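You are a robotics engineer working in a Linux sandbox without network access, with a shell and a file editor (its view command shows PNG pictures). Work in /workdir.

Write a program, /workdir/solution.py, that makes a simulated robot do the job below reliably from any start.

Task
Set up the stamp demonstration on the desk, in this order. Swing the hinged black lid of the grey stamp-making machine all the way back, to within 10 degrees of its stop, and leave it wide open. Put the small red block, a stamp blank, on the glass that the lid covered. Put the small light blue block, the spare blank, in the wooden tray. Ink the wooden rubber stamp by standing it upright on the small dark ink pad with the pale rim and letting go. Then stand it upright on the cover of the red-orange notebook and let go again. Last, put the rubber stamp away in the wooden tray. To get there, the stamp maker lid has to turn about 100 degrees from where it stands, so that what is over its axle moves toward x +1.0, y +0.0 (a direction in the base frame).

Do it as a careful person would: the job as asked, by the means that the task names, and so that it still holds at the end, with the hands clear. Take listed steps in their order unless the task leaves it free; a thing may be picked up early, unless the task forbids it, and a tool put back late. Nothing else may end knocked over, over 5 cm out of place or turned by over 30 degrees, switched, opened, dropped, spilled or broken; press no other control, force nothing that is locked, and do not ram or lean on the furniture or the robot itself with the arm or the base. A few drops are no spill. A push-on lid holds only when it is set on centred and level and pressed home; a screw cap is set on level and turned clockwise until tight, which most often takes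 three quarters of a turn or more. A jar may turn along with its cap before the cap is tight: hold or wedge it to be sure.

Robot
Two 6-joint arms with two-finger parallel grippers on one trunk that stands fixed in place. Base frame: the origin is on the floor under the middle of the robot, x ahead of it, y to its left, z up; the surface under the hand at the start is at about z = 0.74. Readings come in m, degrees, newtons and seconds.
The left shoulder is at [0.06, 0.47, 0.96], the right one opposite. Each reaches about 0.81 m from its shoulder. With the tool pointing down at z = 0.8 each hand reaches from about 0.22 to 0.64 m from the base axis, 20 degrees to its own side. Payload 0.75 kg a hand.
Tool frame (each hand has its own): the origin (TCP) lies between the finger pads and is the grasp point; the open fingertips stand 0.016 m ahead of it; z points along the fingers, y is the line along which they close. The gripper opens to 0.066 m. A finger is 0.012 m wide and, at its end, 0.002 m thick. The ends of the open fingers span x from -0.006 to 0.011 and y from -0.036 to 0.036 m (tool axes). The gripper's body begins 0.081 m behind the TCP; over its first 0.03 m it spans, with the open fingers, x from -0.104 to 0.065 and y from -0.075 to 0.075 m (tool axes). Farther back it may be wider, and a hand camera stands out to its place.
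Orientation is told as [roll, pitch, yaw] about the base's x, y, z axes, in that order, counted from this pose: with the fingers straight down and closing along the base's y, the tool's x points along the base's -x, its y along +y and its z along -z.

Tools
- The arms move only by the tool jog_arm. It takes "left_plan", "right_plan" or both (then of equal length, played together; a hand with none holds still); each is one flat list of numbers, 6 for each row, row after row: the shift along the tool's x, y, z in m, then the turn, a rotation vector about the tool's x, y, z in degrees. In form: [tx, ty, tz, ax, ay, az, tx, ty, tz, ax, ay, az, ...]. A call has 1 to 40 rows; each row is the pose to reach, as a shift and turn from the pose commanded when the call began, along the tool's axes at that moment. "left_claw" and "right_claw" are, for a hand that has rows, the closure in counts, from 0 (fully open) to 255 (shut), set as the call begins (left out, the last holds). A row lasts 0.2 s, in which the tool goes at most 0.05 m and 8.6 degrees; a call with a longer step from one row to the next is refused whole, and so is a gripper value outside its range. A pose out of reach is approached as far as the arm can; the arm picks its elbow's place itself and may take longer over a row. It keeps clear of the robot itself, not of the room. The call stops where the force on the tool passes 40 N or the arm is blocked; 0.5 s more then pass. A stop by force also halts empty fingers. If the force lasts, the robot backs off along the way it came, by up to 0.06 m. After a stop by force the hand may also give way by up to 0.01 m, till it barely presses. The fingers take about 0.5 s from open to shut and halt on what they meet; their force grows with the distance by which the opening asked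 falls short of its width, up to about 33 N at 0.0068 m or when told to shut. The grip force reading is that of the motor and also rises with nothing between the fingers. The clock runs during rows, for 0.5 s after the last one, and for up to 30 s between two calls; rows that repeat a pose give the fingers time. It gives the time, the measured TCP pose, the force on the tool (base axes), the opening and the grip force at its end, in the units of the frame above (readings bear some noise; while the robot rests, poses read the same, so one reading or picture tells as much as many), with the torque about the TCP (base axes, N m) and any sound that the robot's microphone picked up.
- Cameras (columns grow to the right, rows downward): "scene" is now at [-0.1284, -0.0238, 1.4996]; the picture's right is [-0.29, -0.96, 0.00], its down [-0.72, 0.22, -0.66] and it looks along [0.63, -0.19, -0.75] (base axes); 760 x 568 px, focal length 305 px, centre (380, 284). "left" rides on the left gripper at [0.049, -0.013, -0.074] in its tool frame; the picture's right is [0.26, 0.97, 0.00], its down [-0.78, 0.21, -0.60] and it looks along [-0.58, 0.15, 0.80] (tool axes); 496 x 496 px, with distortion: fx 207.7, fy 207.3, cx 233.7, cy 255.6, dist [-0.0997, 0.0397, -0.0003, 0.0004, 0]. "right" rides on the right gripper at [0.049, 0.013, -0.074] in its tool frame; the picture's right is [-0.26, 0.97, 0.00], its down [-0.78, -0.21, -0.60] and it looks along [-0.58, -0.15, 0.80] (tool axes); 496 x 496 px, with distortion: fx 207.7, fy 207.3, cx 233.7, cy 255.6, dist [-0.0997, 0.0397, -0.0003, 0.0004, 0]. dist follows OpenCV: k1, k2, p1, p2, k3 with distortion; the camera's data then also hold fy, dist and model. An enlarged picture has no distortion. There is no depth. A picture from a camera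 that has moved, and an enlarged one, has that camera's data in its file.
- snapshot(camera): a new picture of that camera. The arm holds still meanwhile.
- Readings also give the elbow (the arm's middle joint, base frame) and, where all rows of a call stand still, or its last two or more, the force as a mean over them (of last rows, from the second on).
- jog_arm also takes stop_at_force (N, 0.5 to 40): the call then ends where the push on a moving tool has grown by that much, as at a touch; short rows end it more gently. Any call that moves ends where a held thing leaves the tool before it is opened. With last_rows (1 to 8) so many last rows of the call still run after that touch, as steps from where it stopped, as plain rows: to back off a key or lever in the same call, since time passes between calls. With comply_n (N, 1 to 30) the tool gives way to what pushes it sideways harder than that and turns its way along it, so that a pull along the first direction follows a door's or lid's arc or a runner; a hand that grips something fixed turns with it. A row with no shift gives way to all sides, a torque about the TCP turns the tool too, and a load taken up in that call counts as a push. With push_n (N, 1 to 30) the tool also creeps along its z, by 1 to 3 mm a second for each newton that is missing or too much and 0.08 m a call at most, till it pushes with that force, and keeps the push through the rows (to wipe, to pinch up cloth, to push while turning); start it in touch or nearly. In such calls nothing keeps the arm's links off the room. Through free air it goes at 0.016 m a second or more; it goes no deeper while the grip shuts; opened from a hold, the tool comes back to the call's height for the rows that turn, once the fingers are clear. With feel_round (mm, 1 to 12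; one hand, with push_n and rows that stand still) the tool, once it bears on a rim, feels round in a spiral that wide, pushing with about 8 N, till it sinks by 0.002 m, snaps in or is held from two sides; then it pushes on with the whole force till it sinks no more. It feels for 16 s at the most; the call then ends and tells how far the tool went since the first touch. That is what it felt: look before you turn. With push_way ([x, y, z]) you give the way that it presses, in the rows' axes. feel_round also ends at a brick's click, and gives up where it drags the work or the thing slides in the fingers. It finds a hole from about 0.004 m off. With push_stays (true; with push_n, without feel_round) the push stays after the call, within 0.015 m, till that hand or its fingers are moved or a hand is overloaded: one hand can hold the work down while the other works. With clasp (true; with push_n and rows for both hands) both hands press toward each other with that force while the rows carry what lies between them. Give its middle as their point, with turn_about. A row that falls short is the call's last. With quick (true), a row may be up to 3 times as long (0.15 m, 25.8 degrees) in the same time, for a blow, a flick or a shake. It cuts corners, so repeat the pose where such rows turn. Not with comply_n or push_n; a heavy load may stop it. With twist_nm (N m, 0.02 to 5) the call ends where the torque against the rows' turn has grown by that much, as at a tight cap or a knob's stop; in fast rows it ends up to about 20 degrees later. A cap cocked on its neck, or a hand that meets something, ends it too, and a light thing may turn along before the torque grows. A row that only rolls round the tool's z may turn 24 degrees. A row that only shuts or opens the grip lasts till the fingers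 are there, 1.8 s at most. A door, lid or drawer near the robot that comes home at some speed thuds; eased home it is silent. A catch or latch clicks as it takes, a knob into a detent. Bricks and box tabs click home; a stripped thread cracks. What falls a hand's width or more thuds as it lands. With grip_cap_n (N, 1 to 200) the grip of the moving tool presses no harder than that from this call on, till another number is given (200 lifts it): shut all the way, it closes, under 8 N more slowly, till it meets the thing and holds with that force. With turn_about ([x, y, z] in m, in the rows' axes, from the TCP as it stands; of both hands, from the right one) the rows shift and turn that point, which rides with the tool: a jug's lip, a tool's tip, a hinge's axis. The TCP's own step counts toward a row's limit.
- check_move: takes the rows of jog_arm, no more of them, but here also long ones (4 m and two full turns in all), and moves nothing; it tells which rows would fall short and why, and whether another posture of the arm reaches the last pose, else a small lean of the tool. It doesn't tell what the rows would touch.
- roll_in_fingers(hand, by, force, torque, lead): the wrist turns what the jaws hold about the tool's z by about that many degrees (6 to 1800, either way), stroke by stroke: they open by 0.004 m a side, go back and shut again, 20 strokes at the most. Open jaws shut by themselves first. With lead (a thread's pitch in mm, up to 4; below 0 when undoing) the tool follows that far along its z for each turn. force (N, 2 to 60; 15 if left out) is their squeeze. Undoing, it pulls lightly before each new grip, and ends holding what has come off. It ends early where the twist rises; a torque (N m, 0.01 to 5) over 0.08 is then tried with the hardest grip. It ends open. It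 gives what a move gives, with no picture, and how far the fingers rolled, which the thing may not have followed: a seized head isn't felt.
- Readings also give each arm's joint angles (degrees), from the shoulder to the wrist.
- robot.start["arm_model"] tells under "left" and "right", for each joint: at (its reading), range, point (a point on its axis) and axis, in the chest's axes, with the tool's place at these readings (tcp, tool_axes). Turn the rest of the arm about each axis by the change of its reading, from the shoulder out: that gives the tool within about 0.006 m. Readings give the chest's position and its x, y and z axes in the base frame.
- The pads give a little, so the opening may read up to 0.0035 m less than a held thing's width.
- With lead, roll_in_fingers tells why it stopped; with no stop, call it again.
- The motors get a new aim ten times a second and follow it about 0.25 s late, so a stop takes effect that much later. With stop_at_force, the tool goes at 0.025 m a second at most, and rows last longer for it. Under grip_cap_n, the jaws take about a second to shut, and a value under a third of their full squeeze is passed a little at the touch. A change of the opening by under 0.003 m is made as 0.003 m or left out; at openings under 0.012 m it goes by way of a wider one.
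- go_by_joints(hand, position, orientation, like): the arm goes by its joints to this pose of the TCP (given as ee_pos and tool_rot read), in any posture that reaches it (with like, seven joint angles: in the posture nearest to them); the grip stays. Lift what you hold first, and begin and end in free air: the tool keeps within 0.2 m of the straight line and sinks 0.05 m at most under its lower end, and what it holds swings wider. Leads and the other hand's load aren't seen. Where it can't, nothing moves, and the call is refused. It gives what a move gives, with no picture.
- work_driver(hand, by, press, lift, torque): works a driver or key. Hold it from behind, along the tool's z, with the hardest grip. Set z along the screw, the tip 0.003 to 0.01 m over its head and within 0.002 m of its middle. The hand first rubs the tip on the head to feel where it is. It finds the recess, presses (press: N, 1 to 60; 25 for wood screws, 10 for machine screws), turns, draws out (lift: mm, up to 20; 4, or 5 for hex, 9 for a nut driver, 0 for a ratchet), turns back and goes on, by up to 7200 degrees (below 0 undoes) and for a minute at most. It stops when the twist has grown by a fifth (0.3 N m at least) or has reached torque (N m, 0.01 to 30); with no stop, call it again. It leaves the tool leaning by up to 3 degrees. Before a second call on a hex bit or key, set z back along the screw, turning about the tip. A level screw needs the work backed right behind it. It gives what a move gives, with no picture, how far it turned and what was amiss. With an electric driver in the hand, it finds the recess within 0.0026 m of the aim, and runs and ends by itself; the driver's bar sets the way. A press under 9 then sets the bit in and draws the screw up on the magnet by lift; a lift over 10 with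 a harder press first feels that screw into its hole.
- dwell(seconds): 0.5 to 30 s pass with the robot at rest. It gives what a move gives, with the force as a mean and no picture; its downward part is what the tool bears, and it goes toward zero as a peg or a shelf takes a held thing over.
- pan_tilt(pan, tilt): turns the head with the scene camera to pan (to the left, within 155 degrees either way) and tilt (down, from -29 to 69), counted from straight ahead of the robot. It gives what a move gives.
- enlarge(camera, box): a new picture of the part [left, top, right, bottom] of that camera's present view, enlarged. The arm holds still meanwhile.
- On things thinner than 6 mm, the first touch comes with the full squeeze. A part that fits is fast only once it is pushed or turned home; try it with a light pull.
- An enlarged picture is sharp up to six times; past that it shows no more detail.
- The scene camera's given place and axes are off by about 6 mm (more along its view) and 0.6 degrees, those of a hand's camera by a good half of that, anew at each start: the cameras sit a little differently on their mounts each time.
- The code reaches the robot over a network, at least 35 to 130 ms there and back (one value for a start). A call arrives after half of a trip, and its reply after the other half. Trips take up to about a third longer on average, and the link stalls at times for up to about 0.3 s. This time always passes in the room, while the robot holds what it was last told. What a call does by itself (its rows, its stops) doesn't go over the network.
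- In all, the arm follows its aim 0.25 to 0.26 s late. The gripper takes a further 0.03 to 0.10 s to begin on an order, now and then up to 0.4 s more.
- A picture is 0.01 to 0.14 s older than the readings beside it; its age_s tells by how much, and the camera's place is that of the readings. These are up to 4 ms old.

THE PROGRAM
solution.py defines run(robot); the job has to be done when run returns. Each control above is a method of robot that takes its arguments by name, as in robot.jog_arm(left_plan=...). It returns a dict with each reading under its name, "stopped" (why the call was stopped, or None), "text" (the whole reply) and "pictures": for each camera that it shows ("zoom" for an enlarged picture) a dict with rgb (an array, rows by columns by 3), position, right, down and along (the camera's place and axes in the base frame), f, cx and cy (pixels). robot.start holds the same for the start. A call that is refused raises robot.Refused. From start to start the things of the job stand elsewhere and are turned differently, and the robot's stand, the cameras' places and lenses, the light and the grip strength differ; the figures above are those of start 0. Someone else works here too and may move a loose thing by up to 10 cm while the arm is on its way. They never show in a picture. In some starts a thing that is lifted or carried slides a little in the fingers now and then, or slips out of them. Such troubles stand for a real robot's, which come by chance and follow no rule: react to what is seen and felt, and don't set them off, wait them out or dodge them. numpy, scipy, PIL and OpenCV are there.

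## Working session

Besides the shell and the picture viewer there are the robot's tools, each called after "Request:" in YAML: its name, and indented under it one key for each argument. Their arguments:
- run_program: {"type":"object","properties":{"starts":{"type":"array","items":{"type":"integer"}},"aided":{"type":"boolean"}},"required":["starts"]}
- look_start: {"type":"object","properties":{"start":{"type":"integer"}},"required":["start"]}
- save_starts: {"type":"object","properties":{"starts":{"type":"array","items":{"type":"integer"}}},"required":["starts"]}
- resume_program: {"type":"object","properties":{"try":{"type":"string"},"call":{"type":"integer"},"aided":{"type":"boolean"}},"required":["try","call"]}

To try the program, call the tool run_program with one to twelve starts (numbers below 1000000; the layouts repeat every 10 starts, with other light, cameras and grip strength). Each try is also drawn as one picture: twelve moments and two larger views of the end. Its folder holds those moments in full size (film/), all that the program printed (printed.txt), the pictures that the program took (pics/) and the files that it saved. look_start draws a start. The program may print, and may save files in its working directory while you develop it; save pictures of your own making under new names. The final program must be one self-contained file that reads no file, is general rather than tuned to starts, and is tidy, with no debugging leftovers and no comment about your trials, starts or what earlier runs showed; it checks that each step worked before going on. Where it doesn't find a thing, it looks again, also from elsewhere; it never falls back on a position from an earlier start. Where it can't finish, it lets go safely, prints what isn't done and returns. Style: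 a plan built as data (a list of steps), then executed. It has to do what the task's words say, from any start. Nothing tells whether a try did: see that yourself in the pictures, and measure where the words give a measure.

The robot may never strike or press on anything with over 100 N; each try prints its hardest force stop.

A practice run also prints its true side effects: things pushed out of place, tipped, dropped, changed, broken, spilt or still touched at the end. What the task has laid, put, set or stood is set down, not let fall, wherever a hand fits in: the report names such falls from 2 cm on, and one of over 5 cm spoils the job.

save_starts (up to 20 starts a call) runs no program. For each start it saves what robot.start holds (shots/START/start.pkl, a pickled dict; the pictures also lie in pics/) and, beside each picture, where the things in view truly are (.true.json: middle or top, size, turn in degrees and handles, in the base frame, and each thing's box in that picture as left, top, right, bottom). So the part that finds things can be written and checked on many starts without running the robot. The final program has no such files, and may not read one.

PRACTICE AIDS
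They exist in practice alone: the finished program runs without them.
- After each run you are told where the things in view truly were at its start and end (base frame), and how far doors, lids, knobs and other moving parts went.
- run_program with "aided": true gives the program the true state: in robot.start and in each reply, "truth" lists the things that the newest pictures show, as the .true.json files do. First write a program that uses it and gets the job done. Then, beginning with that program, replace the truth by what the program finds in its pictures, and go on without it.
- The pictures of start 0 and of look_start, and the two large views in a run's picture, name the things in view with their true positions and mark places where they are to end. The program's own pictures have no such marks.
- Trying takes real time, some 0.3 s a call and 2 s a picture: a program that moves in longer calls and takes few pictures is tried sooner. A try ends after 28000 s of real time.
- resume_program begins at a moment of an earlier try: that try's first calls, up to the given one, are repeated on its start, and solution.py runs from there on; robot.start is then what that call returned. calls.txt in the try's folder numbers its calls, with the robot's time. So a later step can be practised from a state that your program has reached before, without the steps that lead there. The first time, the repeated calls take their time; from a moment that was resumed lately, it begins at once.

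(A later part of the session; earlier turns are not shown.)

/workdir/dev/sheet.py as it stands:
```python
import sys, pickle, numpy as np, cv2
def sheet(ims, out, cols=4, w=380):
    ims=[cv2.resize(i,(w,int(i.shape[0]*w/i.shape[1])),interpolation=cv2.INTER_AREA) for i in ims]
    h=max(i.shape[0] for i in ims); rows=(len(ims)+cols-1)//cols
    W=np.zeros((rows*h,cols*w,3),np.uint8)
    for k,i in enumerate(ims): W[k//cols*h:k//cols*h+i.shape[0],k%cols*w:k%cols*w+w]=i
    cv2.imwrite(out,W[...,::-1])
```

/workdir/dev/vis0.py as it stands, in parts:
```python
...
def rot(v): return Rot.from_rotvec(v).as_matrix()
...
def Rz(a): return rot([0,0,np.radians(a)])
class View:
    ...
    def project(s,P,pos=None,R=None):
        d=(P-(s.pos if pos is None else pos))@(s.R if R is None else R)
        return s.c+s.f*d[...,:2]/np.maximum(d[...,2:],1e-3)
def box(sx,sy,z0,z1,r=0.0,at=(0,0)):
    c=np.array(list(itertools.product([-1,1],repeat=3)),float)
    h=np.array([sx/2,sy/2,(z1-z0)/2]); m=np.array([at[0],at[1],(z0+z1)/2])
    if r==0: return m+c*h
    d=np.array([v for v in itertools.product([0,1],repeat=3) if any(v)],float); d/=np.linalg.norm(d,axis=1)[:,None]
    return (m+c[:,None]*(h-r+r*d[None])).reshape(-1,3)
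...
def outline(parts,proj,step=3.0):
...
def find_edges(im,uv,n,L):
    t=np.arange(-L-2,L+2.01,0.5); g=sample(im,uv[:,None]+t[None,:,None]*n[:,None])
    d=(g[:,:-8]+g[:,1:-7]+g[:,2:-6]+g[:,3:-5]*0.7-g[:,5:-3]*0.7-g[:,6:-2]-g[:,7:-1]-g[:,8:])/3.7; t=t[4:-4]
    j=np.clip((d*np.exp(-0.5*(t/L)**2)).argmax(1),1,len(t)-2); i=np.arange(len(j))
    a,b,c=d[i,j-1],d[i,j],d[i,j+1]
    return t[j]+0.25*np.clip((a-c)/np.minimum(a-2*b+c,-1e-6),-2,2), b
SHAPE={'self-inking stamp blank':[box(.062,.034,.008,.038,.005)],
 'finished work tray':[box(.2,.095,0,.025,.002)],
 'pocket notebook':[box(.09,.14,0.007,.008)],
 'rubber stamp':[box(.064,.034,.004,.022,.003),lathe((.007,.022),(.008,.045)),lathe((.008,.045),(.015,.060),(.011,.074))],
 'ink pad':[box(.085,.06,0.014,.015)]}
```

```bash
cd /workdir; python3 -c "
import sys; sys.path.insert(0,'dev')
from sheet import *
L=pickle.load(open('runs/004_start0/log.pkl','rb'))
print([(i,l['cam'][0],l['tag']) for i,l in enumerate(L)])
sheet([L[i]['pic']['rgb'] for i in (1,2,9,15,21,24)],'tmp/a.png',3,520)
sheet([L[i]['pic']['rgb'] for i in (3,4,5,6,8,10,20,22)],'tmp/b.png',4,390)
print([t for t in L[-1]['truth'] if 'glass' in t['name'] or 'lid' in t['name']])
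"
```

```text
[(0, 's', 'machine'), (1, 's', 'front'), (2, 's', 'side'), (3, 'r', 'claw0'), (4, 'r', 'claw128'), (5, 'r', 'claw255'), (6, 'r', 'pre'), (7, 's', 'pre'), (8, 'r', 'at'), (9, 's', 'at'), (10, 'r', 'shut'), (11, 's', 'th20'), (12, 'r', 'th20'), (13, 's', 'th40'), (14, 'r', 'th40'), (15, 's', 'th60'), (16, 'r', 'th60'), (17, 's', 'th80'), (18, 'r', 'th80'), (19, 's', 'th100'), (20, 'r', 'th100'), (21, 's', 'open'), (22, 'r', 'glass'), (23, 's', 'open'), (24, 's', 'glass')]
[{'name': 'stamp maker lid', 'centre': [0.655, -0.13, 0.983], 'handles': [[0.662, -0.13, 1.069], [0.662, -0.13, 1.069]], 'moves': 'turns', 'axis': [0.0, 1.0, 0.0], 'pivot': [0.663, -0.13, 0.89], 'now': 96.3, 'shut_open': [0.0, 100.0]}, {'name': 'stamp maker glass', 'top': [0.58, -0.13, 0.832], 'size': [0.08, 0.07], 'yaw': -90.0}]
```

View /workdir/tmp/a.png

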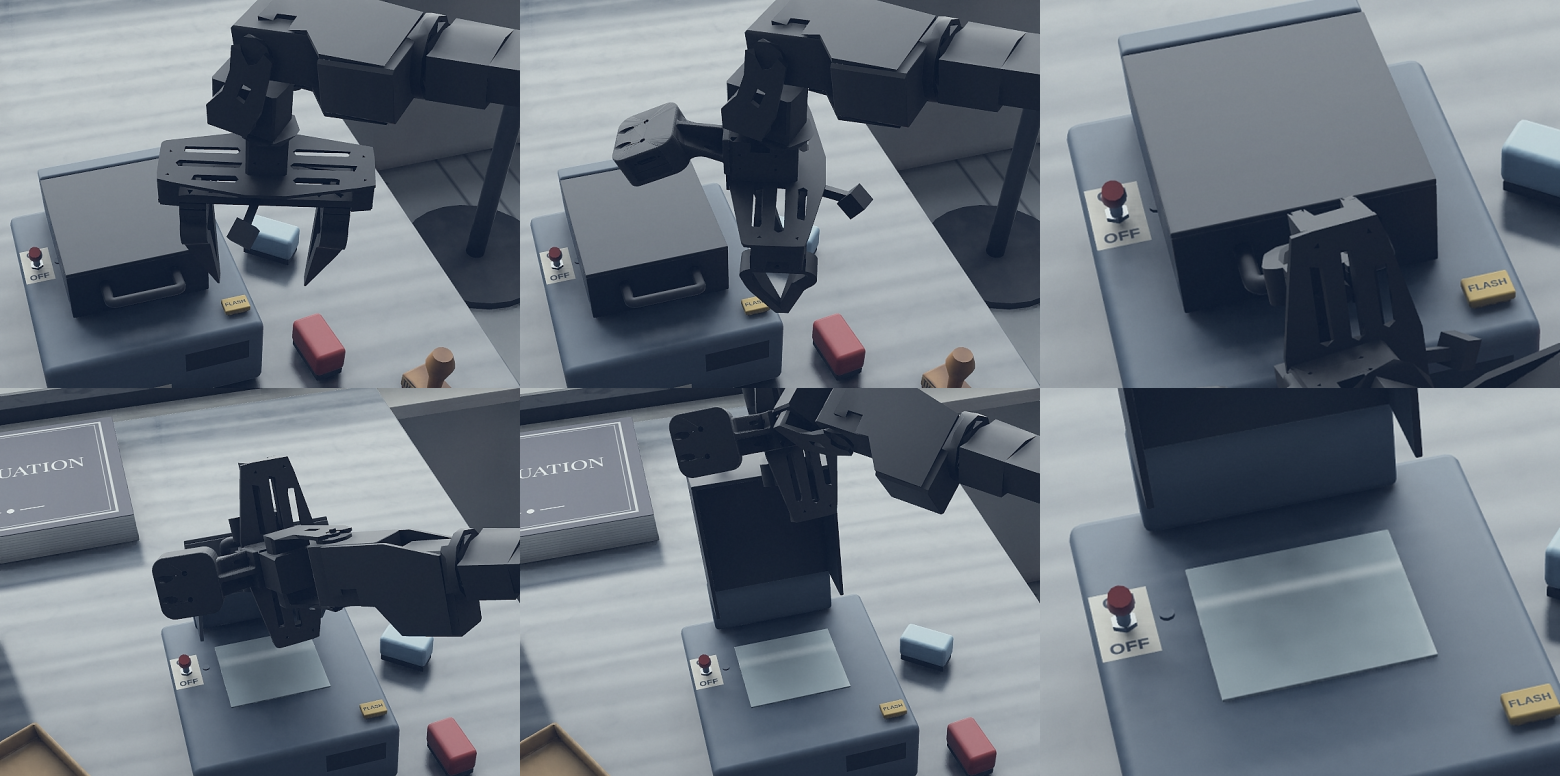

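View /workdir/tmp/b.png

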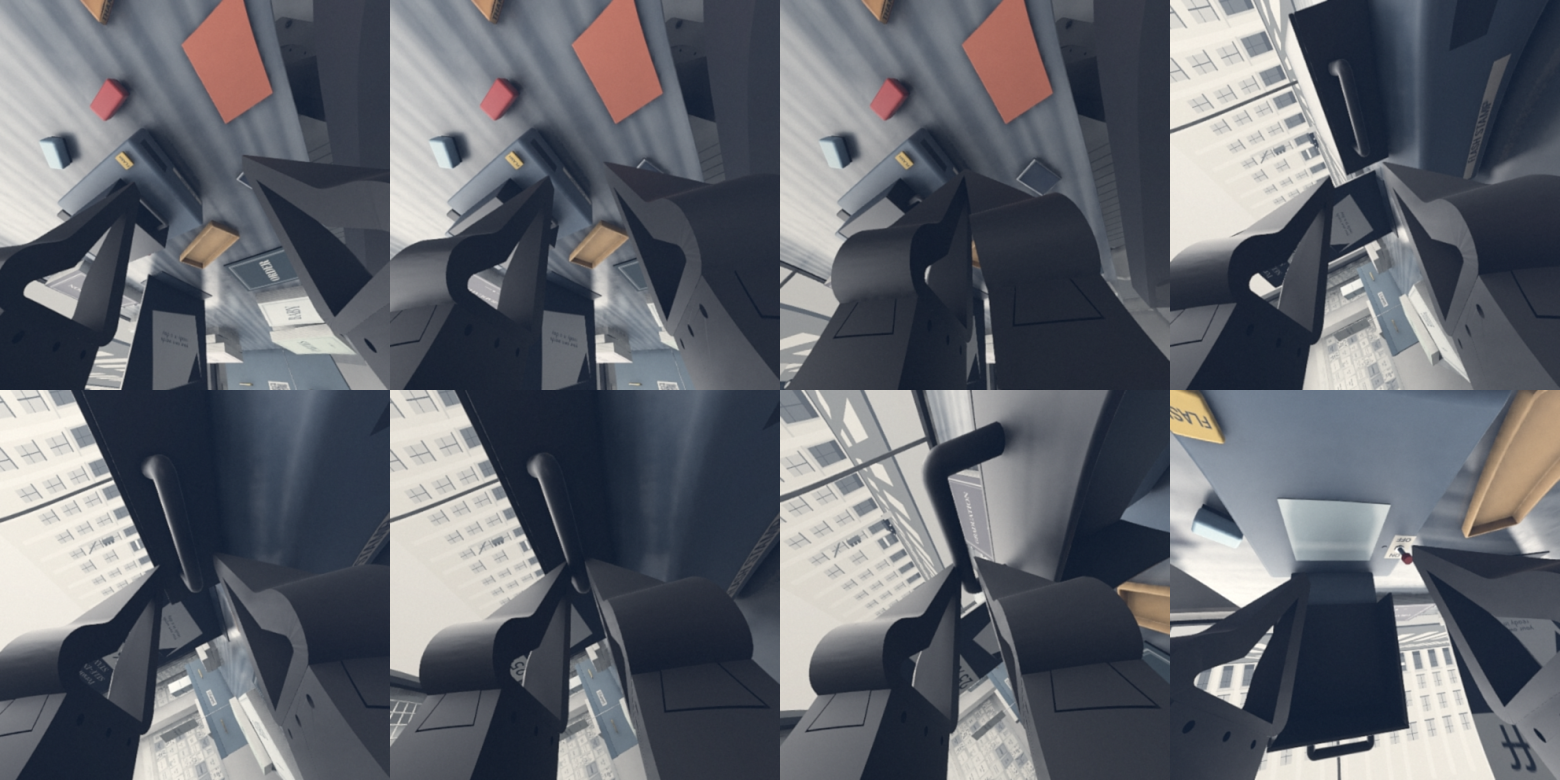

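```bash
cd /workdir; cat > dev/meas.py <<'EOF'
import sys; sys.path.insert(0,'dev')
from vis0 import *
L=pickle.load(open('runs/004_start0/log.pkl','rb'))
import json
from PIL import Image
def zp(n):
    p=json.load(open(f'runs/002_start0/pics/{n}.json')); p['rgb']=np.array(Image.open(f'runs/002_start0/pics/{n}.png').convert('RGB')); return View(p)
v=zp('001_zoom'); g=View(L[24]['pic']); w=zp('002_zoom'); wide=View(pickle.load(open('shots/0/start.pkl','rb'))['pictures']['scene'])
# calibrate the scene camera on known things
T=json.load(open('shots/0/pics/000_scene.true.json'))['things']
objs=[[P@Rz(t['yaw']).T+[t['centre'][0],t['centre'][1],0.74] for P in SHAPE[t['name']]] for k,t in enumerate(T) if t['name'] in SHAPE and k!=2 and t['name']!='ink pad']
objs.append([box(.014,.024,.831,.838,.001,(0.48,-0.218))])
u=zp('003_zoom'); warm=np.clip((0.6*u.a+0.8*u.b)/(u.L+30)*4,0,1.0)
cam=lambda x:(u.pos+x[:3],rot(x[3:])@u.R); x=np.zeros(6)
for l in (15,10,6,3,3):
    X,N,Q=[],[],[]
    for o in objs:
        P,n=outline(o,lambda P:u.project(P,*cam(x))); uv=u.project(P,*cam(x)); t,gg=find_edges(warm,uv,n,l); ok=gg>0.3
        X.append(P[ok]);N.append(n[ok]);Q.append((uv+t[:,None]*n)[ok])
    X,N,Q=map(np.vstack,(X,N,Q))
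    x=least_squares(lambda x: np.r_[((u.project(X,*cam(x))-Q)*N).sum(1)/3,x[:3]/0.005,x[3:]/0.01],x,loss='cauchy',f_scale=1,x_scale=0.01).x
print(x[:3]*1000,np.degrees(x[3:]))
def back(v,uv,axis,val):
    pos=v.pos+x[:3]; R=rot(x[3:])@v.R; d=R@np.r_[(np.array(uv)-v.c)/v.f,1]; p=pos+d*(val-pos[axis])/d[axis]; return np.round(p-[0.57,-0.13,0.74],4)
print('lid top',[back(v,p,2,0.89) for p in [(185,99),(383,61),(446,203),(223,248)]])
print('hinge top',[back(v,p,2,0.89) for p in [(181,82),(380,47)]])
print('lid bottom',[back(v,p,2,0.832) for p in [(236,314),(447,269)]])
print('body top',[back(v,p,2,0.83) for p in [(137,158),(434,102),(534,322),(195,401)]])
print('body foot',[back(v,p,2,0.74) for p in [(210,483),(530,410)]])
print('plate',[back(v,p,2,0.8305) for p in [(151,213),(198,205),(208,254),(163,263)]])
print('key',[back(v,p,2,0.838) for p in [(468,286),(508,280),(514,297),(474,304)]])
print('label',[back(v,p,0,0.45) for p in [(221,459),(390,420),(390,432),(223,471)]])
print('display',[back(v,p,0,0.45) for p in [(412,373),(512,351),(512,376),(414,399)]])
print('switch',back(v,(176,211),2,0.862))
s=760/520
print('glass',[back(g,((p[0]-1040)*s,(p[1]-388)*s),2,0.832) for p in [(1186,570),(1388,530),(1437,654),(1223,699)]])
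print('board',[back(wide,p,2,0.833)+[0.57,-0.13,0.74] for p in [(228,412),(480,349),(716,512)]])
def overlay(v,parts,name):
    im=cv2.resize(v.rgb,None,fx=2,fy=2,interpolation=cv2.INTER_CUBIC); c=(v.pos+x[:3],rot(x[3:])@v.R)
    for o in parts:
        for q in v.project(outline(o,lambda P:v.project(P,*c))[0],*c): cv2.circle(im,(int(q[0]*2+1),int(q[1]*2+1)),1,(0,255,0),-1)
    return im
im=overlay(w,objs,'')[480:980,460:1200]; im2=overlay(u,objs,'')[440:1000,60:800]
cv2.imwrite('tmp/a.png',np.hstack([im,im2[30:530]])[...,::-1])
EOF
python3 dev/meas.py
```

```text
[ 3.47283032 -1.76994531  0.05958884] [ 0.05129344 -0.11953408  0.02222774]
lid top [array([0.0911, 0.069 , 0.15  ]), array([ 0.0925, -0.0673,  0.15  ]), array([-0.0571, -0.0691,  0.15  ]), array([-0.0562,  0.0701,  0.15  ])]
hinge top [array([0.1099, 0.0686, 0.15  ]), array([ 0.1083, -0.0693,  0.15  ])]
lid bottom [array([-0.0565,  0.0696,  0.092 ]), array([-0.0569, -0.0688,  0.092 ])]
body top [array([0.1133, 0.1083, 0.09  ]), array([ 0.1121, -0.1077,  0.09  ]), array([-0.116 , -0.1087,  0.09  ]), array([-0.1179,  0.1062,  0.09  ])]
body foot [array([-0.1118,  0.1087,  0.    ]), array([-0.1142, -0.1092,  0.    ])]
plate [array([0.0537, 0.1072, 0.0905]), array([0.0523, 0.0755, 0.0905]), array([0.0035, 0.0772, 0.0905]), array([0.0038, 0.1068, 0.0905])]
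key [array([-0.0812, -0.0758,  0.098 ]), array([-0.0835, -0.1018,  0.098 ]), array([-0.0989, -0.1009,  0.098 ]), array([-0.0973, -0.0749,  0.098 ])]
label [array([-0.12  ,  0.0986,  0.0323]), array([-0.12  , -0.0113,  0.0316]), array([-0.12  , -0.0108,  0.0194]), array([-0.12  ,  0.099 ,  0.0198])]
display [array([-0.12  , -0.0275,  0.0727]), array([-0.12  , -0.0932,  0.0719]), array([-0.12  , -0.0937,  0.0473]), array([-0.12  , -0.0279,  0.0471])]
switch [0.0156 0.0914 0.122 ]
glass [array([0.0582, 0.0549, 0.092 ]), array([ 0.058 , -0.0543,  0.092 ]), array([-0.0403, -0.0545,  0.092 ]), array([-0.0399,  0.0544,  0.092 ])]
board [array([0.1857, 0.2194, 0.833 ]), array([ 0.1646, -0.3684,  0.833 ]), array([-0.2426, -0.6044,  0.833 ])]
```

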